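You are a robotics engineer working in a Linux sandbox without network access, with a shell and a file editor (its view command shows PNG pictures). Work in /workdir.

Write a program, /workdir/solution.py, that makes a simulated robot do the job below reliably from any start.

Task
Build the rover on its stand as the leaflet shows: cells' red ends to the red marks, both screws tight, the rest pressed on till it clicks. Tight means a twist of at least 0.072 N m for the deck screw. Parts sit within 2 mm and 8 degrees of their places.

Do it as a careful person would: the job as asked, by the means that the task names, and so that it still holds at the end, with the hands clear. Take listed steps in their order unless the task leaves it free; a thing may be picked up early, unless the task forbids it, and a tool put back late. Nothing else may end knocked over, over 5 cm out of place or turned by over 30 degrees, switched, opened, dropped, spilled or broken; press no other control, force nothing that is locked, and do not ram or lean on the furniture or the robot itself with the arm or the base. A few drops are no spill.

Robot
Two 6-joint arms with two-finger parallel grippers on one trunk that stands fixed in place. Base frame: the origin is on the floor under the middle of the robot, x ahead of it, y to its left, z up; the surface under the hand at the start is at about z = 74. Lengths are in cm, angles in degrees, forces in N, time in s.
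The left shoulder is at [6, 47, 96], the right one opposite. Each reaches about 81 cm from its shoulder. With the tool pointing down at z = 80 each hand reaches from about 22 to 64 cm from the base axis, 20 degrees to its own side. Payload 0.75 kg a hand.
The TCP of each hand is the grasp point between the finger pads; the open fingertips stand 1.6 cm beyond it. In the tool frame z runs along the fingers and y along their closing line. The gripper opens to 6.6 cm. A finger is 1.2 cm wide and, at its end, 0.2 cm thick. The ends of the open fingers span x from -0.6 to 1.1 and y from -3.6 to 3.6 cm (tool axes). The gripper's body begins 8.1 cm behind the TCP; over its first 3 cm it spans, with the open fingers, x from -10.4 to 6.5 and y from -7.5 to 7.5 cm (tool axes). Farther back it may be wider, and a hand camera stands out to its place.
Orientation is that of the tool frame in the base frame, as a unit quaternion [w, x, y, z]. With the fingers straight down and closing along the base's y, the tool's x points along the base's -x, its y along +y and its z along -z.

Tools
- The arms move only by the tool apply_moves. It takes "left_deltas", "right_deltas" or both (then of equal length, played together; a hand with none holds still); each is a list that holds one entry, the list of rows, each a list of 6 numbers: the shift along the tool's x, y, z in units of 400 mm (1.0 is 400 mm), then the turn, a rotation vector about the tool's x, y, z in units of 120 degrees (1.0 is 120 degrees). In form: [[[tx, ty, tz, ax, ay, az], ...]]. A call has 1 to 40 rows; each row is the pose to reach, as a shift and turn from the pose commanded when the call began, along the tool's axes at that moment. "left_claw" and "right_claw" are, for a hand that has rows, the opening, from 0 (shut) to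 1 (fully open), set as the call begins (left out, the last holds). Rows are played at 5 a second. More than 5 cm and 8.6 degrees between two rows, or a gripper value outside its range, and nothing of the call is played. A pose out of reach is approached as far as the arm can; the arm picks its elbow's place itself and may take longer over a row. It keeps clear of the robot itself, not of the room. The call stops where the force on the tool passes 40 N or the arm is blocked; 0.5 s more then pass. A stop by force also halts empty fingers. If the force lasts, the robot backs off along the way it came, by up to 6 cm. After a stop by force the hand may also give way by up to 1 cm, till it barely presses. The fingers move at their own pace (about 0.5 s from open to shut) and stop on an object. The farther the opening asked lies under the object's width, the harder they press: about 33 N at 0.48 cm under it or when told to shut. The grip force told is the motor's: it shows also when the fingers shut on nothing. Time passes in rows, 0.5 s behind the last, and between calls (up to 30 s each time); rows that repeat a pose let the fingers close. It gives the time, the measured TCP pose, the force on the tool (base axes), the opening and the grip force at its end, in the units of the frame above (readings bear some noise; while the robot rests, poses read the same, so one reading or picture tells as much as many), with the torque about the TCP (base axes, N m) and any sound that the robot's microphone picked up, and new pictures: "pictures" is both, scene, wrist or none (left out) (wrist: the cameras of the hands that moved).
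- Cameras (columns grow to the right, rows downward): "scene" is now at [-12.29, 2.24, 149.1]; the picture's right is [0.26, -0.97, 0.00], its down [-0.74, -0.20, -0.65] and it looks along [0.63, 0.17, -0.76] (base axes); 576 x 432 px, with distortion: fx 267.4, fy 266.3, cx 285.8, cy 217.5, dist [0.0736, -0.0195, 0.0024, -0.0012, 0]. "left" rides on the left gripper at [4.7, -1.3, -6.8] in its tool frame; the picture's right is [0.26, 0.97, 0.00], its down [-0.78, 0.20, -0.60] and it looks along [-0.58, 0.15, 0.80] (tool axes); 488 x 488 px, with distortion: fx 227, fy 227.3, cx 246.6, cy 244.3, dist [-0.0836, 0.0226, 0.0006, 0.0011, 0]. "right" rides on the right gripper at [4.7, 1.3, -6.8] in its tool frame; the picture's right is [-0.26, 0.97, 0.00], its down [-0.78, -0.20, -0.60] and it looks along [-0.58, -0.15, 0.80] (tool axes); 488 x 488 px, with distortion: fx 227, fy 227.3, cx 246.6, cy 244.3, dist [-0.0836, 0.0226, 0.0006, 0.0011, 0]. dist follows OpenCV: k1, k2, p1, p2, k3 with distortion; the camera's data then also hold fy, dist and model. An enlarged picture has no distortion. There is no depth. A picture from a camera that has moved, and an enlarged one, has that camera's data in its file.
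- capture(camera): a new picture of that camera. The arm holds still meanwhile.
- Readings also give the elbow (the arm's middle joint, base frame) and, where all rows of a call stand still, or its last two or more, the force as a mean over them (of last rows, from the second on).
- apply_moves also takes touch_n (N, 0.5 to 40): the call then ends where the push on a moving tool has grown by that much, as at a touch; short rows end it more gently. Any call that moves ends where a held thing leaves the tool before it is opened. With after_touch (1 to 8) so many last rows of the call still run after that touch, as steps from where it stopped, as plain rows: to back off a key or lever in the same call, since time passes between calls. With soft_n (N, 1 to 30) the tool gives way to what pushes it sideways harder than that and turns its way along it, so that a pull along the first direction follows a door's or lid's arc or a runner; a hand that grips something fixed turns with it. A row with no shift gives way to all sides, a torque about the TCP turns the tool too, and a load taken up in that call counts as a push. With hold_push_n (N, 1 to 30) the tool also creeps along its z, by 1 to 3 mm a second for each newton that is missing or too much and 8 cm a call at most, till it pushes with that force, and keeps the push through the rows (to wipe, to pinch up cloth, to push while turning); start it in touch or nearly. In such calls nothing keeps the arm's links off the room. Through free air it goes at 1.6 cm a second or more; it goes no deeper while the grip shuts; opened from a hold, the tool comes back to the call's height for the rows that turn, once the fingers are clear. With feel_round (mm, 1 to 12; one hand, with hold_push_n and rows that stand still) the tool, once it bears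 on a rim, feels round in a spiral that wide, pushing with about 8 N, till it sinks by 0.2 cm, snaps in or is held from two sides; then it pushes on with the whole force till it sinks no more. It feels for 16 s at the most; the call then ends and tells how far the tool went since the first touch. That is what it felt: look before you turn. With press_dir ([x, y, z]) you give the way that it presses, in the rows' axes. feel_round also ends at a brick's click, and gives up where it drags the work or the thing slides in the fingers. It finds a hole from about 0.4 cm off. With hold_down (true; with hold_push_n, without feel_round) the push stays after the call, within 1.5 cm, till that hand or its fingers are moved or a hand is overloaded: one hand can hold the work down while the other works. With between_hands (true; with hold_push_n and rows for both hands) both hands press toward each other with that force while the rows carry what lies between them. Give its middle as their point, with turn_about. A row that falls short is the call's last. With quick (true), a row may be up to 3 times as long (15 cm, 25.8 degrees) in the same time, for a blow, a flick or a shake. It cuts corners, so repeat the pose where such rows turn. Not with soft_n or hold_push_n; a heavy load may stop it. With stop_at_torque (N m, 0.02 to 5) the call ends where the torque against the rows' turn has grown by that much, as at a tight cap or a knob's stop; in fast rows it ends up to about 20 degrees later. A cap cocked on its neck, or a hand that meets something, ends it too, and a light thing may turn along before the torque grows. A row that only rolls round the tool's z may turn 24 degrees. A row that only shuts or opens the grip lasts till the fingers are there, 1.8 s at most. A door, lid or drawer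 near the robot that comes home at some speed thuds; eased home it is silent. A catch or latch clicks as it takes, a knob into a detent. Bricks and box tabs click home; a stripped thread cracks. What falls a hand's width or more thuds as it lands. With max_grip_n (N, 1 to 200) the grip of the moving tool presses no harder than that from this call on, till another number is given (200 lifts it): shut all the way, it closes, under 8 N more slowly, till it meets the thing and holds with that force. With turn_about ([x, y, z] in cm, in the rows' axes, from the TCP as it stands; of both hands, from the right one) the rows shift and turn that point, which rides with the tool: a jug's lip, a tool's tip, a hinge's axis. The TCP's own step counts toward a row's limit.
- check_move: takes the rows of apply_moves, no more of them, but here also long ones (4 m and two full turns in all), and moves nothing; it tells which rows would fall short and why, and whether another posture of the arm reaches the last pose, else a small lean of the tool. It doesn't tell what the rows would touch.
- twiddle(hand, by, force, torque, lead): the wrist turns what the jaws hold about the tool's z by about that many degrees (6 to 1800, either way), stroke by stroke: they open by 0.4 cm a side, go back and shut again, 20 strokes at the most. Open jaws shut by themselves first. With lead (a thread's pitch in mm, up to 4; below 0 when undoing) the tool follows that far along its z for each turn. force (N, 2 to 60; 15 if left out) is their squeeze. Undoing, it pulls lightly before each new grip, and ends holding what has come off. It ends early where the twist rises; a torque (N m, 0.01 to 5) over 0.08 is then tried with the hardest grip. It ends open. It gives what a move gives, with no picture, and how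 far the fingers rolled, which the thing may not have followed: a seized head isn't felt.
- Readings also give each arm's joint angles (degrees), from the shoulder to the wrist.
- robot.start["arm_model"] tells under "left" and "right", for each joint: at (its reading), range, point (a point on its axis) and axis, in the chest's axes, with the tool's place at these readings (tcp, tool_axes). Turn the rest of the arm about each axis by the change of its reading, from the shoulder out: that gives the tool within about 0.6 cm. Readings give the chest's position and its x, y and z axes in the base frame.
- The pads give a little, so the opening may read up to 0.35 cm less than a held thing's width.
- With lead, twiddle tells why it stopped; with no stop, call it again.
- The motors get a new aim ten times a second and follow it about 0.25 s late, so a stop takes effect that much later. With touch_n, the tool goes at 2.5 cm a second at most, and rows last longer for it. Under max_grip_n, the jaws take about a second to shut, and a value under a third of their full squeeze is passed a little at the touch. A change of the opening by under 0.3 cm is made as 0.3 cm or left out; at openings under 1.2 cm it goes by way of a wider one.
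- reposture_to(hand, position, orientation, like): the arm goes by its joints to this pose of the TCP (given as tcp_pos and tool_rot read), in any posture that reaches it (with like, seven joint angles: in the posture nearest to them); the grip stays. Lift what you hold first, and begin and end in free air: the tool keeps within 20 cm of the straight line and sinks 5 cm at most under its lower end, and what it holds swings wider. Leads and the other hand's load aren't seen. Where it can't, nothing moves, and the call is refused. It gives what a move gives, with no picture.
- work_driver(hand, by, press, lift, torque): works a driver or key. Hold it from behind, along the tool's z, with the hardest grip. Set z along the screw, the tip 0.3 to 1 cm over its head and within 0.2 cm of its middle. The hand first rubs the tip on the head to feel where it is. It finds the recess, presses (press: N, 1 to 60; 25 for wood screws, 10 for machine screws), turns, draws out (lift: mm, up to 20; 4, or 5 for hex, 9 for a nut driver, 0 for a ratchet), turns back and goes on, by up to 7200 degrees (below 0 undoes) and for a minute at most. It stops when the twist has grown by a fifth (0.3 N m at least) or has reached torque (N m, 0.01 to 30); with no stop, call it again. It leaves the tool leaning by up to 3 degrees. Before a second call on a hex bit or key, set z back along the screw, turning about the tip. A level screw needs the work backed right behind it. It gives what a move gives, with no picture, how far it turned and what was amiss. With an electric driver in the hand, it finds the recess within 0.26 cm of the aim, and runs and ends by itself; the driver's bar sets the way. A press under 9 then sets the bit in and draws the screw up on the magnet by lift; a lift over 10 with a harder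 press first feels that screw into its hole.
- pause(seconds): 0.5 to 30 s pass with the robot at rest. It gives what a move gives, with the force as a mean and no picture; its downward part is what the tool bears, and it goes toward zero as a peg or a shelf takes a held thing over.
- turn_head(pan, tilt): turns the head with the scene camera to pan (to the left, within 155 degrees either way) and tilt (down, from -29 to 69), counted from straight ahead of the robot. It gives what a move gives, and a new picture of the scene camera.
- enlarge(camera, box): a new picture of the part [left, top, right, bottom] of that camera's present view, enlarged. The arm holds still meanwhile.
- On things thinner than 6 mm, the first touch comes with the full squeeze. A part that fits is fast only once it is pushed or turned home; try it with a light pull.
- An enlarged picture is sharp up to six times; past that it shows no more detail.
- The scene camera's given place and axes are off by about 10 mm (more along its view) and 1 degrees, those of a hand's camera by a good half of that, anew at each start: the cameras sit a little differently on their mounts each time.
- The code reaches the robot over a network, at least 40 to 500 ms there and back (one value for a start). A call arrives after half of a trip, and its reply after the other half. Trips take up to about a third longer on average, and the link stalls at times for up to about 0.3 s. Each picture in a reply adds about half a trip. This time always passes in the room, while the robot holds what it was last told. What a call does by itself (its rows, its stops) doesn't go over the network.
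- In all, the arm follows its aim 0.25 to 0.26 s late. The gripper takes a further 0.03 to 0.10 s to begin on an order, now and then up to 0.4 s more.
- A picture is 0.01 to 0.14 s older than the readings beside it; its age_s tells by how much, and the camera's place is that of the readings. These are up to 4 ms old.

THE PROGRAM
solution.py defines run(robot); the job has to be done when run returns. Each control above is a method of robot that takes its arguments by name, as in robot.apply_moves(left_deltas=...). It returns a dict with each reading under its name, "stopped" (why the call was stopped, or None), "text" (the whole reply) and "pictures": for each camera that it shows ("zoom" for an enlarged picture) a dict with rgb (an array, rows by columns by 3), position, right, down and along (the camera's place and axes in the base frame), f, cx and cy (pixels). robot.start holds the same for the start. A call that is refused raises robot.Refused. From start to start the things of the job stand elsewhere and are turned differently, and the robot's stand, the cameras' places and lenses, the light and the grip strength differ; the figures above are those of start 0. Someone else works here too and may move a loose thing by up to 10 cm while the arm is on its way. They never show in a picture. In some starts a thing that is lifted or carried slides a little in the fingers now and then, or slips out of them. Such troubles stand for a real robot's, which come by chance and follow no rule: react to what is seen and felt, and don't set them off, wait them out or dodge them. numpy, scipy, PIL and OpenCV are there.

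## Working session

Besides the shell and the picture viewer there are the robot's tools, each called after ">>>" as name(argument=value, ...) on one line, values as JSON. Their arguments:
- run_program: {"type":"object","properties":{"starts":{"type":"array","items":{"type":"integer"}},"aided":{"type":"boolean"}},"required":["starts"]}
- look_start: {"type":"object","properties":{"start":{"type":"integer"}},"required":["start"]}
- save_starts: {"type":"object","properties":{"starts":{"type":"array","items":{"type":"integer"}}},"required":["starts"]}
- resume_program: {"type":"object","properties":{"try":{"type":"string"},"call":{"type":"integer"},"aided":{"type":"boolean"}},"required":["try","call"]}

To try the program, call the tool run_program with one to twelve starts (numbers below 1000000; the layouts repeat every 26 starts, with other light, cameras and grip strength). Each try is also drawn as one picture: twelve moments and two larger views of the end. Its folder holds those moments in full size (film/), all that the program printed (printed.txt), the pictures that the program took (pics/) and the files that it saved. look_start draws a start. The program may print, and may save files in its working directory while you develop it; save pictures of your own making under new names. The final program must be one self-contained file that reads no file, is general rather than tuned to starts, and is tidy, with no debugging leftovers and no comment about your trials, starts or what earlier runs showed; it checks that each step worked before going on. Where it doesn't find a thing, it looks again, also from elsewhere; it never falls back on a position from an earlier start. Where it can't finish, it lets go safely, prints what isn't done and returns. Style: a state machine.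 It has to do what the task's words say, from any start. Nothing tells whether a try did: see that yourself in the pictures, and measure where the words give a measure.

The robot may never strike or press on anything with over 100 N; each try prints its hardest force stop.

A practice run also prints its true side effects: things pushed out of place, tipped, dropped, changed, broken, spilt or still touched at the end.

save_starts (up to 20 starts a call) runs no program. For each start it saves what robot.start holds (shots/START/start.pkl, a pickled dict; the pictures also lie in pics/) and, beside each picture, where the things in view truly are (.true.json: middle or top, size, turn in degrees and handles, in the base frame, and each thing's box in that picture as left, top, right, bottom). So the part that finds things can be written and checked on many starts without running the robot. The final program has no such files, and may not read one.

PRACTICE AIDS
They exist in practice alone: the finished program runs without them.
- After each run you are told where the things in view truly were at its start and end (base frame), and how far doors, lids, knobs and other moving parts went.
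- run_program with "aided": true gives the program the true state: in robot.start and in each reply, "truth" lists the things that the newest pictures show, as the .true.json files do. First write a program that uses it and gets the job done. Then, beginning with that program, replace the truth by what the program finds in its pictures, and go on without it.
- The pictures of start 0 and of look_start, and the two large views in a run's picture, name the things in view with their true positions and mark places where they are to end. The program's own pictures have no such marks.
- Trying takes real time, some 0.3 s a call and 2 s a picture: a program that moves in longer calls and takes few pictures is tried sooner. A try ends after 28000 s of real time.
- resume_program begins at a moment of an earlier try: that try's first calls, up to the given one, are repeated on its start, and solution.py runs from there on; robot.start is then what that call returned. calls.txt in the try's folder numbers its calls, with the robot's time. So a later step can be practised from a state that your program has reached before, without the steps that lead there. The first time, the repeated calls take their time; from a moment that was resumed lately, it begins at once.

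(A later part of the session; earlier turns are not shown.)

```bash
cd /workdir && ls && wc -l src/*.py && cat dev/mk.sh && cat dev/n.sh
```

```text
dev
mont.py
pics
runs
shots
solution.py
src
start0
v
   172 src/a_core.py
   157 src/b_geom.py
   205 src/c_shapes.py
   385 src/d_vision.py
   283 src/e_arm.py
   376 src/f_bench.py
   426 src/g_plan.py
   584 src/h_job.py
  2588 total
#!/bin/bash
# mk.sh [dev files...] -> solution.py
cd /workdir; cat src/*.py $(for f in "$@"; do echo dev/$f.py; done) > solution.py; python3 -c "import ast;ast.parse(open('solution.py').read())" && wc -l solution.py
#!/bin/bash
# n.sh RUN [from-pattern [to-pattern]] : brief notes ; P=1 keeps picture lines
f=$(ls -d /workdir/runs/$1*|head -1)/notes.txt
sed -E 's/ +/ /g; s/\[ /[/g; s/ \]/]/g; s/([0-9])\. /\1 /g; s/([0-9])\.\]/\1]/g; s/\b0\./\./g; s/ w[0-9]+ / /; s/array//; s/np.float[0-9]+//; s/Trouble//' $f | sed -n "/${2:-.}/,/${3:-ZZZ}/p" | { [ -n "$P" ] && cat || grep -v '^ #'; } | grep -v '^choose\|^carry t\|^check t\|^recover t\|^set_down t' | sed -E 's/^CK call /CK/' | sed -E "s/ F \[[^]]*\]//; s/apply_moves //; s/ direct True//" | cut -c1-130 | awk '/^(pick|hunt|poke)/{printf "\n"} {printf "%s;",$0}'; echo
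```

```bash
cd /workdir && cat src/a_core.py src/c_shapes.py
```

```text
import functools
import heapq
import itertools

import cv2
import numpy as np
from numpy.lib.stride_tricks import sliding_window_view
from scipy import ndimage
from scipy.spatial import ConvexHull
from scipy.spatial.distance import cdist
from scipy.spatial.transform import Rotation

# Lengths are in cm, angles in degrees, poses are 4 x 4 matrices.

HANDS = ("left", "right")
EX, EY, EZ = np.eye(3)


def pose(rot=None, at=(0, 0, 0)):
    out = np.eye(4)
    if rot is not None:
        out[:3, :3] = rot
    out[:3, 3] = at
    return out


def turn(x, y, z):
    """The rotation matrix of a rotation vector."""
    return cv2.Rodrigues(np.radians([x, y, z]))[0]


def rotvec(rot):
    return Rotation.from_matrix(rot[:3, :3]).as_rotvec(degrees=True)


def shift(x, y, z):
    return pose(None, (x, y, z))


def spin(x, y, z):
    return pose(turn(x, y, z))


def inv(t):
    return pose(t[:3, :3].T, -t[:3, :3].T @ t[:3, 3])


def apply(t, points):
    return np.asarray(points, float) @ t[:3, :3].T + t[:3, 3]


def unit(v):
    v = np.asarray(v, float)
    return v / np.maximum(np.linalg.norm(v, axis=-1, keepdims=True), 1e-12)


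def norm(v):
    return float(np.linalg.norm(v))


def exp6(v):
    """The pose of a step: three shifts, then a rotation vector."""
    return pose(turn(*v[3:6]), v[:3])


def log6(t):
    return np.r_[t[:3, 3], rotvec(t)]


def nudged(t, point, step):
    """The pose after a step in the outer frame's axes, turned about a point."""
    return shift(*(point + step[:3])) @ spin(*step[3:]) @ shift(*-point) @ t


def step_to(a, b, point):
    """The step from pose a to pose b, as seen at a point that is given in their own frame."""
    return np.r_[apply(b, point) - apply(a, point), rotvec(b[:3, :3] @ a[:3, :3].T)]


def between(a, b, count):
    """So many poses on the straight way from one pose to another, both included."""
    step = log6(inv(a) @ b)
    return np.array([a @ exp6(step * share) for share in np.linspace(0, 1, count)])


def angle_between(a, b):
    return float(np.degrees(np.arccos(np.clip(unit(a) @ unit(b), -1, 1))))


# ---------------------------------------------------------------- kinematics

SHOULDER = {"left": np.array([6.0, 47.0, 96.0]), "right": np.array([6.0, -47.0, 96.0])}
MIRROR = {"left": np.array([-1.0, 1, 1, -1, 1, -1]), "right": np.ones(6)}
UPPER_ARM, FOREARM, HAND_LENGTH = np.array([5.955, 0, 30.0]), 30.0, 19.97
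JOINT_LOW = np.array([-170.0, -100, 16, -165, 9, -170])
JOINT_HIGH = np.array([170.0, 69.5, 172, 165, 123, 170])


def axis_turns(axis, degrees):
    """Rotation matrices about y (axis 1) or z (axis 2) for an array of angles."""
    c, s = np.cos(np.radians(degrees)), np.sin(np.radians(degrees))
    i, j = (axis + 1) % 3, (axis + 2) % 3
    out = np.zeros(c.shape + (3, 3))
    out[..., axis, axis] = 1
    out[..., i, i] = out[..., j, j] = c
    out[..., j, i], out[..., i, j] = s, -s
    return out


def links(hand, joints):
    """Elbow, wrist, the forearm's axes and the tool's pose for joint angles (..., 6)."""
    q = np.asarray(joints, float) * MIRROR[hand]
    upper = axis_turns(2, q[..., 0]) @ axis_turns(1, q[..., 1])
    elbow = SHOULDER[hand] + upper @ UPPER_ARM
    fore = upper @ axis_turns(1, q[..., 2]) @ axis_turns(2, q[..., 3])
    wrist = elbow + fore[..., 2] * FOREARM
    tool = np.zeros(q.shape[:-1] + (4, 4))
    tool[..., :3, :3] = fore @ axis_turns(1, q[..., 4]) @ axis_turns(2, q[..., 5])
    tool[..., :3, 3] = wrist + tool[..., :3, 2] * HAND_LENGTH
    tool[..., 3, 3] = 1
    return elbow, wrist, fore, tool


def forward(hand, joints):
    return links(hand, joints)[3]


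def inverse(hand, tool):
    """Joint angles (..., 6) for tool poses; NaN where the arm is too short."""
    rot = tool[..., :3, :3]
    w = tool[..., :3, 3] - rot[..., 2] * HAND_LENGTH - SHOULDER[hand]
    radius, upper = np.hypot(w[..., 0], w[..., 1]), norm(UPPER_ARM)
    cos = (radius ** 2 + w[..., 2] ** 2 - upper ** 2 - FOREARM ** 2) / (2 * upper * FOREARM)
    bend = np.arccos(np.where(abs(cos) <= 1, cos, np.nan))
    lean = np.arctan2(radius, w[..., 2]) - np.arctan2(FOREARM * np.sin(bend), upper + FOREARM * np.cos(bend))
    waist, kink = np.arctan2(w[..., 1], w[..., 0]), np.arctan2(UPPER_ARM[0], UPPER_ARM[2])
    fore = axis_turns(2, np.degrees(waist)) @ axis_turns(1, np.degrees(lean + bend))
    m = np.swapaxes(fore, -1, -2) @ rot
    q = [waist, lean - kink, bend + kink, np.arctan2(m[..., 1, 2], m[..., 0, 2]),
         np.arccos(np.clip(m[..., 2, 2], -1, 1)), np.arctan2(m[..., 2, 1], -m[..., 2, 0])]
    return np.degrees(np.stack(q, -1)) * MIRROR[hand]


def joint_margin(joints):
    """Degrees to the nearest joint limit; negative outside the limits or out of reach."""
    return np.nan_to_num(np.minimum(joints - JOINT_LOW, JOINT_HIGH - joints), nan=-99.0).min(-1)


def joint_torques(hand, joints, point, force):
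    """The torques (N m) with which the joints give a force (N) at a point of the tool's frame."""
    elbow, wrist, fore, tool = links(hand, joints)
    waist = np.radians(joints[..., 0] * MIRROR[hand][0])
    across = np.stack([-np.sin(waist), np.cos(waist), 0 * waist], -1)
    at = tool[..., :3, :3] @ point + tool[..., :3, 3]
    axes = (EZ, across, across, fore[..., 2], fore[..., 1], tool[..., :3, 2])
    pivots = (SHOULDER[hand], SHOULDER[hand], elbow, wrist, wrist, wrist)
    return np.stack([(a * np.cross(at - p, force)).sum(-1) for a, p in zip(axes, pivots)], -1) * MIRROR[hand] / 100


def rates(function, values, point, indices=None):
    """How a pose, seen at one of its points, steps with each of the values that it depends on."""
    now, out = function(values), np.zeros((6, len(values)))
    for k in range(len(values)) if indices is None else indices:
        out[:, k] = step_to(now, function(values + 0.01 * (np.arange(len(values)) == k)), point) / 0.01
    return out


def path_lengths(poses, shift_unit, turn_unit):
    """The lengths of the steps between poses, counted in the larger of their shifts and turns."""
    shifts = np.linalg.norm(np.diff(poses[:, :3, 3], axis=0), axis=1)
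    cos = (np.einsum("nij,nij->n", poses[1:, :3, :3], poses[:-1, :3, :3]) - 1) / 2
    return np.maximum(shifts / shift_unit, np.degrees(np.arccos(np.clip(cos, -1, 1))) / turn_unit)


# ---------------------------------------------------------------- the kit
# The rover's frame: x to the right, y to its rear, z up from the chassis plate's top.
# Each part's frame is parallel to it when the part is fitted (the left motor, wheel and cell are turned).

TABLE_TOP, PLATE_HEIGHT, DECK_TOP = 74.0, 2.8, 4.0
STAND_BARS = (-4.5, 1.3)  # only between these y is the chassis borne by its stand
SCREW_HOLES, SCREW_RISE = ((-1.8, -6.2), (1.1, 6.7)), 0.47  # how far a screw stands out before it is driven


def peg(radius, zs, colour, at):
    return lathe([(radius, zs[0]), (radius, zs[1] - 0.12), (radius - 0.1, zs[1])], colour, at, 12)


def chassis_solids():
    side = frame((3.6, 3.975), 0.957, 3.165, 0.305, 0.745, "teal") + peg(0.295, (0, 0.9), "teal", (4.2, -6.4))
    for x, y in itertools.product((2.17, 5.03), (1.42, 2.98)):
        side += box((x - 0.165, x + 0.165), (y - 0.1, y + 0.1), (0, 0.58), "teal")
    out = prism(rounded(5.39, 7.49, 0.15) + [0, 0.29], (-0.3, 0), "teal") + mirrored(side, 0)
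    for sign, y in ((-1, -1.0), (1, -4.1)):
        out += frame((0, y), 3.343, 0.946, 0.256, 0.795, "black")
        out += box((sign * 3.7, sign * 5.2), (y - 0.7, y + 0.7), (0, 0.01), "red")
    for x, y in SCREW_HOLES:
        out += mirrored(box((x - 0.545, x + 0.545), (y - 0.545, y + 0.545), (0, 3.2), "teal"), 0)
        out += spot(0.422, 3.2, "yellow", (x, y)) + spot(0.228, 3.203, "black", (x, y))
        out += peg(0.25, (3.2, 4.0), "teal", (-x, y))
    return out


def motor_solids():
    def can(radius, flat, ys, colour):
        a = np.linspace(-1, 1, 7) * np.arcsin(flat / radius)
        return solid([(radius * np.sin(k), y, s * radius * np.cos(k)) for y in ys for k in a for s in (1, -1)], colour, 30)

    return (box((-0.935, 0.935), (-0.635, 3.08), (-1.125, 1.125), "yellow", 0.155)
            + can(1.12, 0.91, (-2.74, -0.635), "shiny") + can(1.02, 0.75, (-3.08, -2.74), "black")
            + moved(shift(0, 1.975, 0) @ TO_X, peg(0.27, (0.935, 2.32), "table", (0, 0))))


def clip_solids():
    leg = solid([(x, s * y, z) for x in (1.29, 1.7) for s in (1, -1) for y, z in ((0.5, 0), (0.6, 0.2), (0.6, 2.28))],
                "orange")
    return box((-1.7, 1.7), (-0.6, 0.6), (2.28, 2.7), "orange", 0.08) + mirrored(leg, 0)


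def cell_solids():
    def drum(z0, z1, colour):
        return lathe([(0.805, z0), (0.925, z0 + 0.12), (0.925, z1 - 0.12), (0.805, z1)], colour)

    return moved(TO_X, drum(-3.24, 2.48, "sky") + drum(2.48, 3.24, "red") + spot(0.4, 3.26, "shiny"))


def bumper_solids():
    block = box((3.5, 4.9), (-1.1, 0.7), (0, 1.25), "black", 0.04) + spot(0.32, 1.25, "black", (4.2, 0))
    return box((-5.37, 5.37), (-1.585, -0.96), (0, 1.6), "black", 0.15) + mirrored(block, 0)


def deck_solids():
    out = prism(rounded(2.895, 7.3, 0.42) + [0, 0.3], (-0.8, 0), "grey") + peg(0.25, (0, 0.8), "grey", (0, 4.74))
    for hole in SCREW_HOLES:
        out += mirrored(spot(0.262, 0, "black", hole), 0)
    for x, colour in ((2.0, "red"), (-2.0, "green")):
        out += spot(0.795, 0, colour, (x, -3.1)) + peg(0.24, (0, 0.7), "grey", (x, -3.1))
    for half, y, top in ((0.59, 2.7, 0.6), (0.59, -1.3, 0.6), (0.79, -5.08, 0.7)):
        out += box((-half, half), (y - 0.15, y + 0.15), (0, top), "grey", 0.05)
    return out


def screw_solids(colour):
    return (lathe([(0.45, 0), (0.45, 0.33), (0.38, 0.41)], colour, sides=16)
            + lathe([(0.15, -1.27), (0.23, -1.17), (0.23, 0)], colour, sides=12))


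def controller_solids():
    return (box((-1.9, 1.9), (-2.8, 2.8), (0, 1.0), "black") + box((-1.87, 1.87), (-2.77, 2.77), (1.0, 1.04), "navy")
            + box((-0.47, 0.47), (2.08, 2.85), (1.04, 1.42), "shiny")
            + box((-0.51, 0.51), (-0.6, 0.42), (1.04, 1.17), "black"))


def shield_solids():
    return (mirrored(box((1.155, 1.7), (-1.71, 1.71), (0, 0.85), "black"), 0)
            + box((-1.7, 1.7), (-1.76, 1.76), (0.85, 0.97), "red")
            + mirrored(box((-1.0, 1.0), (1.0, 1.71), (0.97, 1.7), "green", 0.07), 1)
            + box((-0.7, 0.7), (-0.7, 0.7), (0.97, 1.8), "black", 0.07))


def sonar_solids():
    eye = moved(shift(1.31, 0, 2.12) @ TO_Y, rod(0.8, (-0.82, -0.02), "shiny"))
    return (box((-1.39, 1.39), (-0.59, 0.59), (0, 1.05), "orange") + box((-0.85, 0.85), (-0.2, 0.2), (-0.003, 0), "black")
            + box((-2.25, 2.25), (-0.02, 0.29), (1.05, 3.12), "navy") + mirrored(eye, 0))


def dome_solids(colour):
    return lathe([(0.65, 0), (0.65, 1.48), (0.51, 2.0)], colour)


def antenna_solids():
    return (lathe([(0.785, 0), (0.785, 1.6), (0.287, 2.215)], "black")
            + lathe([(0.287, 2.215), (0.216, 5.8), (0.09, 6.0)], "black", sides=12))


def wheel_solids():
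    tyre = lathe([(2.43, 0), (2.6, 0.17), (2.6, 1.69), (2.43, 1.86)], "black", sides=40)
    return moved(TO_X, tyre + rod(0.605, (-0.52, 0), "yellow") + spot(0.28, -0.52, "black")
                 + rod(1.79, (1.86, 1.88), "yellow", sides=32) + spot(0.49, 1.88, "grey"))


def bit_solids():
    """The end of the electric driver's shaft, from the tip."""
    return (lathe([(0.08, 0), (0.25, 0.55), (0.3, 0.97), (0.3, 2.44)], "shiny", sides=12)
            + rod(0.335, (2.44, 4.0), "shiny", sides=16))


def handle_solids():
    body = solid([(x, y, 16.59 + side * (4.745 + 0.617 * np.cos(a))) for a in (0.05, 0.5, 1.0, 1.57) for side in (1, -1)
                  for x, y in rounded(*[1.477 + 0.617 * np.sin(a)] * 2, 0.617 * np.sin(a))], "red", 60)
    return (rod(0.335, (4.0, 8.64), "shiny", sides=16) + lathe([(0.69, 8.64), (1.44, 9.45), (1.44, 11.23)], "black")
            + body + mirrored(box((2.0, 2.104), (-1.294, 1.294), (12.62, 19.0), "black"), 0)
            + box((-0.43, 0.43), (-3.08, 0), (9.84, 10.73), "red", 0.1)
            + box((-0.43, 0.43), (0, 2.08), (9.84, 10.73), "green", 0.1))


def stand_solids():
    """The stand's foot and the posts that fence the chassis in."""
    def post(xs, ys):
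        return box(xs, ys, (-2.5, 0), "steel")

    return (box((-4.93, 4.93), (-8.07, 8.77), (-2.8, -2.5), "steel") + post((-1, 1), (-7.68, -7.28)) + post((-1, 1), (7.9, 8.3))
            + mirrored(post((5.45, 5.85), (-4.5, -2.9)) + post((5.45, 5.85), (-0.3, 1.3)), 0))


def leaflet_solids():
    """The board with the leaflet's grid and its darkest pictures, from the middle of its front edge."""
    def printed(outline, colour):
        return prism(outline, (0, 0.02), colour)

    out = box((-21, 21), (0, 29.7), (-0.5, 0), "table") + box((-21, 21), (-0.3, 0), (-0.5, 0), "black")
    for y in (0.8, 9.5, 18.1, 26.8):
        out += box((-20, 20), (y - 0.04, y + 0.04), (0, 0.02), "table")
    for x in (-20, -12, -4, 4, 12, 20):
        out += box((x - 0.04, x + 0.04), (9.5 if x > 0 else 0.8, 26.8), (0, 0.02), "table")
    out += printed([(-19.7, 20.9), (-16, 23.5), (-12.4, 21.2), (-15.7, 19)], "teal")
    out += printed([(5.7, 22.4), (7.1, 23.8), (10.2, 22.6), (9, 20.8)], "sky")
    return moved(shift(0, 0, 0.3) @ spin(60.5, 0, 0), out) + box((-21, 21), (1, 15), (0, 0.4), "table")


def finger_solids(opening):
    """The fingers in the frame of their tips: first their ends, then their roots."""
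    def section(back, grow=0.0):
        return [(x, opening / 2 + y, -back) for x in (-0.5 - 0.365 * back - grow, 0.5 + 0.195 * back + grow)
                for y in (0.103 * back, 0.143 + 0.448 * back + grow)]

    root = solid(section(4.0, 0.05) + section(7.0, 0.2) + [(x, y, -9.7) for x, y, _ in section(5.5)], "black")
    return mirrored(solid(section(0) + section(4.2), "black", 30), 1), mirrored(root, 1)


SOLIDS = {"chassis": chassis_solids(), "motor": motor_solids(), "clip": clip_solids(), "cell": cell_solids(),
          "bumper": bumper_solids(), "deck": deck_solids(),
          "screw": screw_solids("glitter"),
          "plain screw": screw_solids("shiny") + spot(0.37, 0.41, "table") + spot(0.3, 0.413, "grey"),
          "controller": controller_solids(), "shield": shield_solids(), "sonar": sonar_solids(),
          "red dome": dome_solids("red"), "green dome": dome_solids("green"), "antenna": antenna_solids(),
          "wheel": wheel_solids(), "bit": bit_solids(), "handle": handle_solids(), "driver": bit_solids() + handle_solids(),
          "stand": stand_solids(), "leaflet": leaflet_solids(),
          "holder": box((-5.28, 5.28), (-3.5, 3.5), (0, 7.07), "wood") + spot(0.5, 7.07, "black"),
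          "platform": box((-30, 14.5), (-75, 75), (74, 84), "black"), "turret": rod(7, (-12, -1), "black")}
IN_HOLDER = shift(0, 0, 0.7)
SOLIDS["driver in holder"] = SOLIDS["holder"] + moved(IN_HOLDER, SOLIDS["driver"])
SHAPES = {name: Shape(solids) for name, solids in SOLIDS.items()}


def resting(kind, down, raised=0.0):
    """The pose of a part that lies on the face nearest to a direction, with its centre over the origin."""
    shape = SHAPES[kind]
    faces = ConvexHull(shape.points).equations
    face = faces[(faces[:, :3] @ unit(down)).argmax()]
    t = pose(Rotation.align_vectors([-EZ], [face[:3]])[0].as_matrix())
    return shift(*-apply(t, shape.centre)[:2], raised - face[3]) @ t


# For each kind of part: the colour to look for, and how it can lie. First come the ways in which the kit is laid out.
LOOKS = {"motor": ("yellow", [-EZ, EZ], [-EX]), "clip": ("orange", [EY], [-EZ, EZ, EX]), "cell": ("sky", [-EZ], []),
         "bumper": ("black", [-EZ], [(0, 0.2, 1), -EY, EY]), "deck": ("grey", [-EZ], []),
         "screw": ("glitter", [(0, 1, -0.2)], [EZ, -EZ]), "controller": ("navy", [-EZ], [EZ, EX, -EX]),
         "shield": ("green", [-EZ], [EZ, EX]), "sonar": ("navy", [(0, -1, -0.08)], [-EZ, (0, 1, 0.15)]),
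         "red dome": ("red", [EY], [-EZ]), "green dome": ("green", [EY], [-EZ]), "antenna": ("black", [EY], [-EZ]),
         "wheel": ("black", [-EZ], [EX, (-1, 0, -0.25)])}
TABLE_RESTS = {kind: [(resting(kind, down), 0.0 if k < len(usual) else 0.5) for k, down in enumerate(usual + rare)]
               for kind, (_, usual, rare) in LOOKS.items()}
PROPPED = {"wheel": [resting("wheel", -EZ, 0.4)], "deck": [resting("deck", -EZ, 1.2)]}
USUAL_RESTS = {kind: [t for t, risk in rests if not risk] + PROPPED.get(kind, []) for kind, rests in TABLE_RESTS.items()}
RESTS = {kind: USUAL_RESTS[kind] + [t for t, risk in rests if risk] for kind, rests in TABLE_RESTS.items()}
RESTS["holder"], RESTS["driver"], PROPPED["driver"] = [np.eye(4)], [IN_HOLDER], [IN_HOLDER]
KIT = {"deck": 1, "wheel": 2, "motor": 2, "cell": 2, "controller": 1, "sonar": 1, "shield": 1, "clip": 2, "red dome": 1,
       "green dome": 1, "bumper": 1, "antenna": 1, "screw": 2}


def laid(kind, t):
    """The pose nearest to a given one in which a part rests on the table."""
    middle = SHAPES[kind].centre
    x, y, z = apply(t, middle)
    rest = min(RESTS[kind], key=lambda r: angle_between(r[2, :3], t[2, :3]) + abs(apply(r, middle)[2] + TABLE_TOP - z))
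    m = t[:3, :3] @ rest[:3, :3].T
    return shift(x, y, TABLE_TOP) @ spin(0, 0, np.degrees(np.arctan2(m[1, 0] - m[0, 1], m[0, 0] + m[1, 1]))) @ rest
```

```bash
cd /workdir && cat src/g_plan.py
```

```text
# ---------------------------------------------------------------- planning how to handle a part

class Seat:
    """Where a part belongs on the rover, and how it gets there: along a way, of which the stroke lies in the fit.

    A part whose fit leaves no room for the fingers is let go a short drop over it."""

    def __init__(self, kind, t, stroke, spots, way=-EZ, lean=(0, 0, 0), drop=0.0):
        self.kind, self.pose, self.stroke, self.way, self.thrust = kind, t, stroke, way, way + lean
        self.goal, self.spots = shift(*-drop * way) @ t, np.array(spots, float)  # spots to press, in the part's frame
        self.clicks = kind not in ("motor", "cell", "deck", "screw")
        self.tips_rover = kind in ("motor", "clip", "bumper", "deck", "screw", "antenna", "wheel")


SEATS = [Seat("motor", shift(3.6, 3.975, 1.125), 0.8, [(0, 0.2, 1.125)]),
         Seat("motor", shift(-3.6, 3.975, 1.125) @ spin(0, 180, 0), 0.8, [(0, 0.2, -1.125)]),
         *[Seat("clip", shift(3.6 * side, 2.2, 0), 2.3, [(0, 0, 2.7)], lean=(0, -0.1, 0)) for side in (1, -1)],
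         Seat("cell", shift(0, -1.0, 0.925) @ spin(0, 0, 180), 0.4, [(0, 0, 0.925)], drop=0.45),
         Seat("cell", shift(0, -4.1, 0.925), 0.4, [(0, 0, 0.925)], drop=0.45),
         Seat("bumper", shift(0, -6.4, 0), 0.95, [(0, -0.6, 0.6), (4.2, 0, 1.25), (-4.2, 0, 1.25)], lean=(0, 0.15, 0)),
         Seat("deck", shift(0, 0, DECK_TOP), 0.85, [(0, 0.5, 0)]),
         *[Seat("screw", shift(x, y, DECK_TOP + SCREW_RISE), 0.8, [(0, 0, 0.41)]) for x, y in SCREW_HOLES],
         Seat("controller", shift(0, 0.7, DECK_TOP), 0.6, [(0, 0, 1.17)], lean=(0, -0.05, 0)),
         Seat("shield", shift(0, 0.7, DECK_TOP + 1.04), 0.6, [(0, 0, 1.8)], lean=(0, -0.05, 0)),
         Seat("sonar", shift(0, -5.08, DECK_TOP), 0.7, [(0, 0.13, 3.12)], lean=(0, 0.15, 0)),
         Seat("antenna", shift(0, 4.74, DECK_TOP), 0.8, [(0, 0, 6.0)]),
         Seat("red dome", shift(2, -3.1, DECK_TOP), 0.7, [(0, 0, 2.0)]),
         Seat("green dome", shift(-2, -3.1, DECK_TOP), 0.7, [(0, 0, 2.0)]),
         *[Seat("wheel", spin(0, 90 - 90 * side, 0) @ shift(5.55, 5.95, 1.125 * side), 1.1, [(1.88, 0, 0)], -side * EX,
                (0, 0, -0.08)) for side in (1, -1)]]

# Spots of parts, in their frames, on which a hand can hold the rover down.
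HOLDS = {"chassis": [(x, y, 0) for x in (-4.35, 4.35) for y in (-3.7, -2.5, -0.8, 0.3)] + [(-2, -3.9, 0), (2, -3.9, 0)],
         "deck": [(x, y, 0) for x in (-0.7, 0.7) for y in (-3.8, -2.5, 0.2)], "shield": [(0, -0.35, 1.8)]}

# For each kind: the middle of a grip, the line on which the fingers close, the width there, and how poor a grip it is.
DOME_GRIPS = [((0, 0, 1.1), EX, 1.3, 0), ((0, 0, 1.0), EZ, 2.0, 1.5)]
GRIPS = {
    "motor": [((0, y, z), EX, 1.87, abs(y - 0.1)) for y in (0.1, 0.8, -1.6) for z in (0.35, -0.35)]
    + [((0, 0.1, 0), EZ, 2.25, 0.5)],
    "clip": [((0, 0, 1.9), EX, 3.4, 0), ((0, 0, 2.45), EY, 1.2, 0.3)] + [((x, 0, 1.35), EZ, 2.7, 1.5) for x in (-1.5, 1.5)],
    "cell": [((x, 0, 0), EY, 1.85, 0.5 * abs(x)) for x in (0, -1, 1, -2.2, 2.2)],
    "bumper": [((x, -1.27, 0.9), EY, 0.625, 0.4 * abs(x)) for x in (0, -0.4, 0.4, -2.4, 2.4)]
    + [((x, -0.44, 0.7), EY, 2.28, 2.5) for x in (-4.2, 4.2)] + [((x, 0.1, 0.7), EX, 1.4, 3) for x in (-4.2, 4.2)],
    "deck": [((0, y, -0.3), EX, 5.79, 0.5 * abs(y - 0.3)) for y in (0.3, -1.2, 1.8, -3.5, 4.1)],
    "screw": [((0, 0, 0.2), EX, 0.9, 0), ((0, 0, -0.43), EZ, 1.68, 2.5)],
    "controller": [((0, y, 0.65), EX, 3.8, 0.6 * abs(y)) for y in (0, -1.5, 1.5)] + [((0, 0, 0.65), EY, 5.6, 0.7)],
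    "shield": [((0, 0, 0.75), EX, 3.4, 0), ((0, 0, 1.1), EY, 3.52, 0.3)],
    "sonar": [((0, 0, 0.6), EX, 2.78, 0), ((0, 0.13, 1.9), EX, 4.5, 0.4), ((0, 0.13, 1.56), EZ, 3.12, 1.5)],
    "red dome": DOME_GRIPS, "green dome": DOME_GRIPS,
    "antenna": [((0, 0, 1.1), EX, 1.57, 0), ((0, 0, 2.7), EX, 0.55, 3)],
    "wheel": [((0.93, 0, 0), EY, 5.2, 0), ((0.94, 0, 1.3), EX, 1.88, 1.0)]}
BITES = ((0, 0.25, 0), (0, 0.55, 0.2), (0, 0.02, 0.8), (0.25, 0.2, 0.5), (-0.25, 0.2, 0.5))  # sideways, deep, how poor
ROUND = {"cell": EX, "wheel": EX, "screw": EZ, "antenna": EZ, "red dome": EZ, "green dome": EZ}
SIGHT = unit((-4.4, 0, 8.5))  # from a hand's camera to its fingertips, in their frame
PICK_SLACK, RELEASE_SLACK, HELD_GIVE, APPROACH, BODY_ROOM = 1.1, 0.5, 0.12, 4.0, 0.6
RELAY_COST, AWKWARD = 5.0, 9.0
DRIVER_WIDTH, DRIVER_LIFT, DRIVER_WEIGHT = 4.2, 7.5, 3.0


def symmetries(kind):
    if kind in ROUND:
        return np.array([spin(*ROUND[kind] * angle) for angle in range(0, 360, 15)])
    return np.array([spin(0, 0, angle) for angle in ((0, 180) if kind in ("clip", "shield") else (0,))])


class Grasps:
    """Ways to hold a kind of part, as poses of the fingertips in the part's frame.

    Each has a width, a cost, and a depth by which the fingers may seem to cut into other things."""

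    def __init__(self, kind, poses, widths, costs, gives):
        self.kind, self.poses, self.widths, self.costs, self.gives = kind, poses, widths, costs, gives

    def around(self, t):
        """The poses (symmetry, grasp) of the fingertips on a part at a pose."""
        return t @ symmetries(self.kind)[:, None] @ self.poses

    def with_that_of(self, arm):
        return Grasps(self.kind, np.vstack([self.poses, inv(arm.held())[None]]), np.r_[self.widths, arm.opening + 0.1],
                      np.r_[self.costs, 0], np.r_[self.gives, HELD_GIVE])

    def likeness(self, grasp):
        """How alike each of the grasps is to another, from 0 to 1."""
        apart = np.linalg.norm(self.poses[:, :3, 3] - grasp[:3, 3], axis=1)
        return np.exp(-apart - 3 * np.linalg.norm(self.poses[:, :3, 2] - grasp[:3, 2], axis=1))


@functools.cache
def grasps_of(kind):
    found = []
    for middle, across, width, poor in GRIPS[kind]:
        base = pose(np.c_[np.roll(across, -1), across, np.roll(across, 1)], middle)
        for flip, angle, (side, deep, worse) in itertools.product((0, 180), range(0, 360, 10), BITES):
            found.append((base @ spin(0, angle, 0) @ spin(0, 0, flip) @ shift(side, 0, deep), width, poor + worse, 0.03))
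    columns = [np.array(column) for column in zip(*found)]
    if kind == "screw":  # seen along its axis, a screw doesn't show how it sits
        columns[2] += 3 * ramp((abs(columns[0][:, 2, :3] @ SIGHT) - 0.7) / 0.25)
    keep = gaps([Thing(kind, np.eye(4))], *hand_spheres(columns[0], columns[1] + 0.1)).min(1) > -0.03
    return Grasps(kind, *[column[keep] for column in columns])


def way_in(tips):
    """The way on which fingertips come down to their poses: half along the fingers, half from above."""
    return APPROACH * unit(tips[..., :3, 2] - EZ)


def backed(tips, way):
    out = tips.copy()
    out[..., :3, 3] -= way
    return out


def over_table(tips, opening):
    """How high the lowest corner of the fingertips is over the table."""
    return tips[..., 2, 3] - 0.5 * abs(tips[..., 2, 0]) - (opening / 2 + 0.15) * abs(tips[..., 2, 1]) - TABLE_TOP


def shortfall(room, wanted, weight):
    return np.where(room < 0, np.inf, weight * ramp(1 - room / wanted) ** 2)


def hand_costs(arm, tips, openings, things, lead_in, gives=0.03, slack=0.0):
    """How awkward it is for an arm to work at poses (..., 4, 4) of its fingertips; infinite where it can't.

    The hand comes and goes on its usual way, and also on a lead-in, with the fingers closer by the slack."""
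    shape, tips = tips.shape[:-2], tips.reshape(-1, 4, 4)
    openings, gives = (np.broadcast_to(values, shape).ravel() for values in (openings, gives))
    costs = np.full(len(tips), np.inf)
    lowest = over_table(tips, openings) + gives
    body = (tips[:, 2, :3] @ HAND_SPHERES[:, :3].T - HAND_SPHERES[:, 3]).min(1) + tips[:, 2, 3] - TABLE_TOP
    live = np.nonzero((lowest > 0) & (body > 0))[0]
    ways = [way_in(tips[live]), np.broadcast_to(lead_in, (len(live), 3))]
    joints = arm.solve(np.array([tips[live]] + [backed(tips[live], way) for way in ways]))
    found = (shortfall(joint_margin(joints).min(0), 12, 3) + shortfall(lowest[live], 0.2, 1.5)
             + shortfall(body[live] - BODY_ROOM, 1.5, 3) + 0.6 * (1 + tips[live, 2, 2])
             + 4 * ramp((0.8 - tips[live, 2, :3] @ unit(arm.mount[:3, 3])) / 0.5) ** 2)
    if things:
        some = np.nonzero(found < np.inf)[0]
        room = np.inf
        for way, closer in zip(ways, (0, slack)):
            centres, radii = arm.spheres(joints[0, some], openings[live[some]] - closer, False)
            for share in (0, 0.2, 0.5, 1):
                room = np.minimum(room, gaps(things, centres - way[some, None] * share, radii))
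        found[some] += (shortfall(room[:, radii == 0].min(1) + gives[live[some]], 0.4, 5)
                        + shortfall(room[:, radii > 0].min(1) - BODY_ROOM, 1.5, 4))
    costs[live] = found
    return costs.reshape(shape)


def easiest(arms, tips, openings, penalties, things, lead_in=-2.5 * EZ):
    """Of many poses of the fingertips the least awkward one for any of some arms, as cost, arm and index."""
    best, (openings, penalties) = (np.inf, None, None), np.broadcast_arrays(openings, penalties, tips[:, 0, 0])[:2]
    for arm in arms:
        costs = hand_costs(arm, tips, openings, (), lead_in) + penalties
        for some in np.array_split(np.argsort(costs), len(costs) // 300 + 1):
            if costs[some[0]] >= best[0]:
                break
            found = hand_costs(arm, tips[some], openings[some], things, lead_in) + penalties[some]
            if found.min() < best[0]:
                best = found.min(), arm, some[found.argmin()]
    return best


class Options:
    """For each arm and grasp, the cheapest of some variants of a pose of the fingertips.

    Obstacles are taken into account only for those that come into question."""

    def __init__(self, bench, tips, openings, penalties, gives, things, lead_in=-2.5 * EZ, slack=0.0):
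        self.bench, self.tips, self.things, self.lead_in, self.slack = bench, tips, things, lead_in, slack
        self.openings, self.penalties, self.gives = (np.broadcast_to(values, tips.shape[:2]) for values in (
            np.minimum(openings, FULL_OPENING), penalties, gives))
        self.all = np.array([hand_costs(arm, tips, self.openings, (), lead_in, gives) for arm in bench.arms]) + penalties
        self.costs, self.checked = self.all.min(1), np.zeros(self.all.shape, bool)

    def check(self, side, grasp, rest):
        """Whether the best variant of a grasp was checked already; if not, the most promising options now are."""
        if self.checked[side, self.all[side, :, grasp].argmin(), grasp]:
            return True
        promise = np.where(self.checked[side], np.inf, self.all[side] + rest)
        promise[self.all[side, :, grasp].argmin(), grasp] = -1
        order = np.argsort(promise.ravel())[:60]
        some = np.unravel_index(order[promise.ravel()[order] < np.inf], promise.shape)
        self.all[side][some] = self.penalties[some] + hand_costs(
            self.bench.arms[side], self.tips[some], self.openings[some], self.things, self.lead_in, self.gives[some],
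            self.slack)
        self.checked[side][some], self.costs = True, self.all.min(1)
        return False

    def chosen(self, side, grasp):
        variant = self.all[side, :, grasp].argmin()
        return self.tips[variant, grasp], self.openings[variant, grasp]


def pick_options(bench, part, grasps, shunned, things):
    """The grasps on a lying part, also askew: it then turns into line as the fingers close."""
    straight = grasps.around(part.pose)
    tips, askew = [], np.repeat([0, -12, 12, -24, 24], len(straight))[:, None]
    for angle in askew[::len(straight), 0]:
        tips.append(straight.copy())
        tips[-1][..., :3, :3] = turn(0, 0, angle) @ straight[..., :3, :3]
    tips = np.concatenate(tips)
    penalties = grasps.costs + abs(askew) / 6 + 8 * tips[..., 2, 1] ** 2 + 2 * sum(map(grasps.likeness, shunned))
    return Options(bench, tips, grasps.widths + PICK_SLACK + abs(askew) * (0.02 + 0.008 * grasps.widths), penalties,
                   grasps.gives, things)


def pick_cost(bench, part, things):
    """How awkward it is to get any proper grasp on a part among things."""
    options = pick_options(bench, part, grasps_of(part.kind), (), things)
    while options.costs.min() < np.inf and not options.check(*np.unravel_index(options.costs.argmin(), options.costs.shape), 0):
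        pass
    return options.costs.min()


def holding_options(bench, arm, grasps):
    """The one option of an arm that holds a part already, by the last of the grasps."""
    options = Options(bench, grasps.around(arm.tips() @ arm.held())[:1], arm.opening, np.inf, 0, ())
    options.checked[:], options.costs[bench.arms.index(arm), -1] = True, 0
    return options


def free_places(bench, part, count):
    """Places on the table that are well clear of everything else, spread out and near to the arms."""
    places = np.array(list(itertools.product(np.arange(24, 56.0), np.arange(-50, 51.0), [TABLE_TOP + 0.6])))
    places = places[bench.inside(places) > 0.5 * part.shape.radius - 2]
    room = gaps(bench.things([part]), places, most=7.0)
    chosen = []
    while len(chosen) < count and len(places):
        best = (room - 0.05 * places[:, 0] - 0.03 * abs(places[:, 1])).argmax()
        chosen.append(places[best] - 0.6 * EZ)
        apart = np.linalg.norm(places - places[best], axis=1) > 8
        places, room = places[apart], room[apart]
    return chosen


class Plan:
    """The next move with a part: to its seat if one grasp will do for that, else to a place on the table."""

    def __init__(self, bench, part, seat, relays, shunned):
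        self.part, self.cost, grasps = part, np.inf, grasps_of(part.kind)
        holder = next((arm for arm in bench.arms if arm.load is part), None)
        grasps = grasps.with_that_of(holder) if holder else grasps
        self.picks = (holding_options(bench, holder, grasps) if holder
                      else pick_options(bench, part, grasps, shunned, bench.things()))
        penalties = 2 * grasps.costs + 4 * sum(map(grasps.likeness, shunned))
        self.stops = [Options(bench, grasps.around(bench.rover @ seat.goal), grasps.widths + RELEASE_SLACK, penalties,
                              grasps.gives, bench.things([part]), bench.rover[:3, :3] @ seat.way * (seat.stroke + 1.5),
                              RELEASE_SLACK)]
        if relays:
            self.add_stops(bench, grasps)
        for _ in range(300):
            moves = self.cheapest()
            if not moves or all([options.check(side, grasp, rest) for options, side, grasp, rest in moves]):
                break
        else:
            return
        if moves:
            (_, side, grasp, rest), (stop, *_) = moves[:2]
            self.arm, self.cost = bench.arms[side], self.picks.costs[side, grasp] + rest[grasp]
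            self.grasp, self.width = grasps.poses[grasp], grasps.widths[grasp]
            tips, self.opening = self.picks.chosen(side, grasp)
            self.pick = inv(part.pose) @ tips
            self.goal, self.direct = stop.chosen(side, grasp)[0] @ inv(self.grasp), stop is self.stops[0]

    def add_stops(self, bench, grasps):
        kind, others = self.part.kind, bench.things([self.part])
        for place in free_places(bench, self.part, 9):
            for rest, risk in TABLE_RESTS[kind]:
                upright = kind in ROUND and abs((rest[:3, :3] @ ROUND[kind])[2]) > 0.9
                for t in yawed([rest], place, 360 if upright else 20):
                    room = gaps(others, apply(t, SHAPES[kind].hull)).min()
                    if room > 1:
                        tips = grasps.around(t)
                        tips = tips if upright or kind not in ROUND else tips[::12]
                        self.stops.append(Options(bench, tips, grasps.widths + PICK_SLACK,
                                                  grasps.costs + risk + (3 - room) / 4, grasps.gives, others))

    def cheapest(self):
        """The cheapest chain of pickings and settings down, each as options, arm, grasp and the cost of the rest."""
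        costs = np.array([stop.costs for stop in self.stops])
        onward = [np.r_[0, np.full(len(costs) - 1, np.inf)]]
        for _ in range(2 if len(costs) > 1 else 0):
            carried = (costs + onward[-1][:, None, None]).min(0)
            onward.append(np.r_[0, RELAY_COST + (costs[1:] + carried).min((1, 2))])
        moves, source = [], self.picks
        for later in onward[::-1]:
            options = costs + later[:, None, None]
            total = source.costs + options.min(0)
            if total.min() == np.inf:
                return None
            side, grasp = np.unravel_index(total.argmin(), total.shape)
            stop = self.stops[options[:, side, grasp].argmin()]
            moves += [(source, side, grasp, options.min(0)[side]), (stop, side, grasp, source.costs[side])]
            if stop is self.stops[0]:
                return moves
            source = stop


class Shift:
    """A plan to pinch a part anyhow and put it down at a free place, where it is easier to get at."""

    def __init__(self, bench, part, holder=None):
        self.part, self.width, self.direct = part, None, False
        if holder:
            self.cost, self.arm, tips, self.opening = 0, holder, holder.tips(), holder.opening + PICK_SLACK
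            part.pose = tips @ holder.held()
        else:
            self.cost, self.arm, tips, self.opening = self.pinch(bench, part, bench.things())
        places, others = free_places(bench, part, 9), bench.things([part])
        if self.cost == np.inf or not places:
            self.cost = np.inf
            return
        self.pick = self.grasp = inv(part.pose) @ tips
        upright = Rotation.align_vectors([-EZ], [tips[:3, 2]])[0].as_rotvec(degrees=True)
        for share in (0, 0.33, 0.67, 1):
            tipped = spin(*share * upright) @ part.pose
            points = apply(tipped, part.shape.hull)
            foot = np.r_[points.mean(0)[:2], min(points[:, 2].min(), over_table(tipped @ self.grasp, self.opening) + TABLE_TOP)]
            goals = np.array([shift(*place) @ spin(0, 0, yaw) @ shift(*-foot) @ tipped
                              for place in places for yaw in range(0, 360, 10)])
            room = np.array([gaps(others, apply(t, part.shape.hull)).min() for t in goals])
            cost, _, best = easiest([self.arm], goals @ self.grasp, self.opening, shortfall(room - 0.5, 2.5, 4), others)
            if cost < np.inf:
                self.goal = goals[best]
                return
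        self.cost = np.inf

    @staticmethod
    def pinch(bench, part, things, count=30000):
        """The least awkward of many pinches on the middles of a part's pieces, as cost, arm, pose and opening."""
        random, sizes = bench.random, np.diff(part.shape.bounds, axis=1)[:, 0]
        middles = np.vstack([(part.shape.bounds.mean(1) + share * sizes * np.eye(3)[sizes.argmax(1)])[sizes.min(1) > 0.3]
                             for share in (0, 0, -0.25, 0.25)])
        angles = random.uniform((0, 120, -20), (360, 180, 20), (count, 3)) + np.outer(random.choice((0, 180), count), EZ)
        tips = np.tile(shift(*part.centre), (count, 1, 1))
        tips[:, :3, :3] = Rotation.from_euler("ZYZ", angles, degrees=True).as_matrix()
        margins = np.max([joint_margin(arm.solve(tips)) for arm in bench.arms], axis=0)
        tips = random.choice(tips[margins >= min(-4, np.quantile(margins, 0.98))], count)
        bites, middles = random.uniform((-0.3, 0, 0.1), (0.3, 0, 0.4), (count, 3)), random.choice(middles, count)
        tips[:, :3, 3] = apply(part.pose, middles) + (tips[:, :3, :3] @ bites[..., None])[..., 0]
        openings = random.choice((1.6, 2.2, 3.0, 4.0, 5.2, FULL_OPENING), count)
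        across = abs(tips[:, :3, 1] @ part.pose[:3, :3])
        if part.kind in ROUND:
            across = np.c_[across @ ROUND[part.kind], np.linalg.norm(across * (1 - ROUND[part.kind]), axis=1)]
        penalties = (8 * (1 - across.max(1)) + 8 * tips[:, 2, 1] ** 2 + 0.15 * openings + 3 * (0.4 - bites[:, 2])
                     + 0.3 * np.linalg.norm(middles - part.shape.centre, axis=1))
        cost, arm, best = easiest(bench.arms, tips, openings, penalties, things)
        return cost, arm, tips[best], openings[best]


def shift_plan(bench, part):
    """The best plan to shift a part, or, if that makes it much easier, first one that is in the way."""
    plan = Shift(bench, part)
    for other in sorted(bench.loose, key=lambda other: norm(other.centre - part.centre)):
        if plan.cost > AWKWARD and other is not part and norm(other.centre - part.centre) < 20 and other.shifts < 2:
            if Shift.pinch(bench, part, bench.things([other]))[0] + 3 < plan.cost:
                first = Shift(bench, other)
                if first.cost < plan.cost:
                    return first
    return plan


def best_plan(bench, parts, seat, shunned=()):
    """The best plan for any of some like parts; grasps like the shunned ones are avoided."""
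    best = min((Plan(bench, part, seat, False, shunned) for part in parts), key=lambda plan: plan.cost)
    if best.cost > RELAY_COST + 3:
        best = min([best] + [Plan(bench, part, seat, True, shunned) for part in parts], key=lambda plan: plan.cost)
    for part in parts:
        if best.cost == np.inf:
            holder = next((arm for arm in bench.arms if arm.load is part), None)
            best = Shift(bench, part, holder) if holder else shift_plan(bench, part)
    if best.cost == np.inf:
        raise Trouble(f"there is no way to bring the {seat.kind} to its place")
    return best


def pressing_pose(arms, points, penalties, way, things):
    """The easiest pose of shut fingertips that press along a way on one of some points, as cost, arm, pose and point."""
    angles = np.array(list(itertools.product(range(0, 360, 20), (0, 14, 28, 40, 50, 60), range(0, 360, 30))))
    tips = np.tile(np.eye(4), (len(angles), 1, 1))
    tips[:, :3, :3] = (Rotation.align_vectors([way], [EZ])[0] * Rotation.from_euler("ZYZ", angles, degrees=True)).as_matrix()
    tips[:, :3, 3] = -np.clip(3 * tips[:, :3, 0] @ way, -0.5, 0.5)[:, None] * tips[:, :3, 0]
    awkward = angles[:, 1] ** 2 / 900 + 3 * abs(tips[:, :3, 1] @ way)
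    placed = np.concatenate([shift(*point) @ tips for point in points])
    cost, arm, best = easiest(arms, backed(placed, 0.45 * way), 0, np.add.outer(penalties, awkward).ravel(), things, 2 * way)
    return (cost, arm, placed[best], best // len(tips)) if arm else (cost, None, None, None)


def holding_pose(bench, arm, poses, place, force):
    """Where and how hard the other hand holds the rover down while an arm, within some poses, presses at a place of it."""
    spots = np.array([apply(thing.pose, spot) for thing in bench.fitted for spot in HOLDS.get(thing.kind, ())])
    edge = min(STAND_BARS, key=lambda y: abs(place[1] - y))
    overhang = abs(place[1] - np.clip(place[1], *STAND_BARS))
    needed = force * overhang / abs(apply(inv(bench.rover), spots)[:, 1] - edge)
    things = bench.things() + [thing for tips in poses for thing in obstacles(arm, arm.solve(tips), arm.opening + RELEASE_SLACK)]
    _, helper, tips, best = pressing_pose([bench.other(arm)], spots, needed / 3, -EZ, things)
    return (tips, np.clip(needed[best] + 5, 10, 22)) if helper else (None, 0)


def driving_pose(bench, arm, grasp, head):
    """The easiest pose of the driver with its bit on a screw's head, and its cost."""
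    poses = np.array([shift(*head) @ spin(0, 0, yaw) for yaw in range(0, 360, 5)])
    cost, _, best = easiest([arm], poses @ grasp, DRIVER_WIDTH, 0, bench.things([bench.driver]))
    return poses[best or 0], cost


def driver_grasp(bench, heads):
    """An arm and a grasp on the driver's side with which it gets to the screws, and from which its camera sees the bit."""
    found = []
    for arm, yaw, tilt, height, bite in itertools.product(bench.arms, range(0, 360, 90), range(40, 95, 10), (13.3, 15.3),
                                                          (0.9, 1.5)):
        grasp = shift(0, 0, height) @ spin(0, 0, yaw) @ spin(0, 180 - tilt, 0) @ spin(0, 0, 180) @ shift(0, 0, bite)
        eye = apply(grasp, arm.mount[:3, 3])
        cost = hand_costs(arm, (bench.driver.pose @ grasp)[None], FULL_OPENING, bench.things(), -DRIVER_LIFT * EZ)[0]
        cost += 8 * ramp((0.26 - abs(eye[:2]).max() / eye[2]) / 0.08) + (1.5 - bite)
        for head in heads:
            cost += driving_pose(bench, arm, grasp, head)[1] if cost < np.inf else 0
        found.append((cost, arm, grasp))
    cost, arm, grasp = min(found, key=lambda option: option[0])
    if cost == np.inf:
        raise Trouble("there is no way to bring the driver to the screws")
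    return arm, grasp
```

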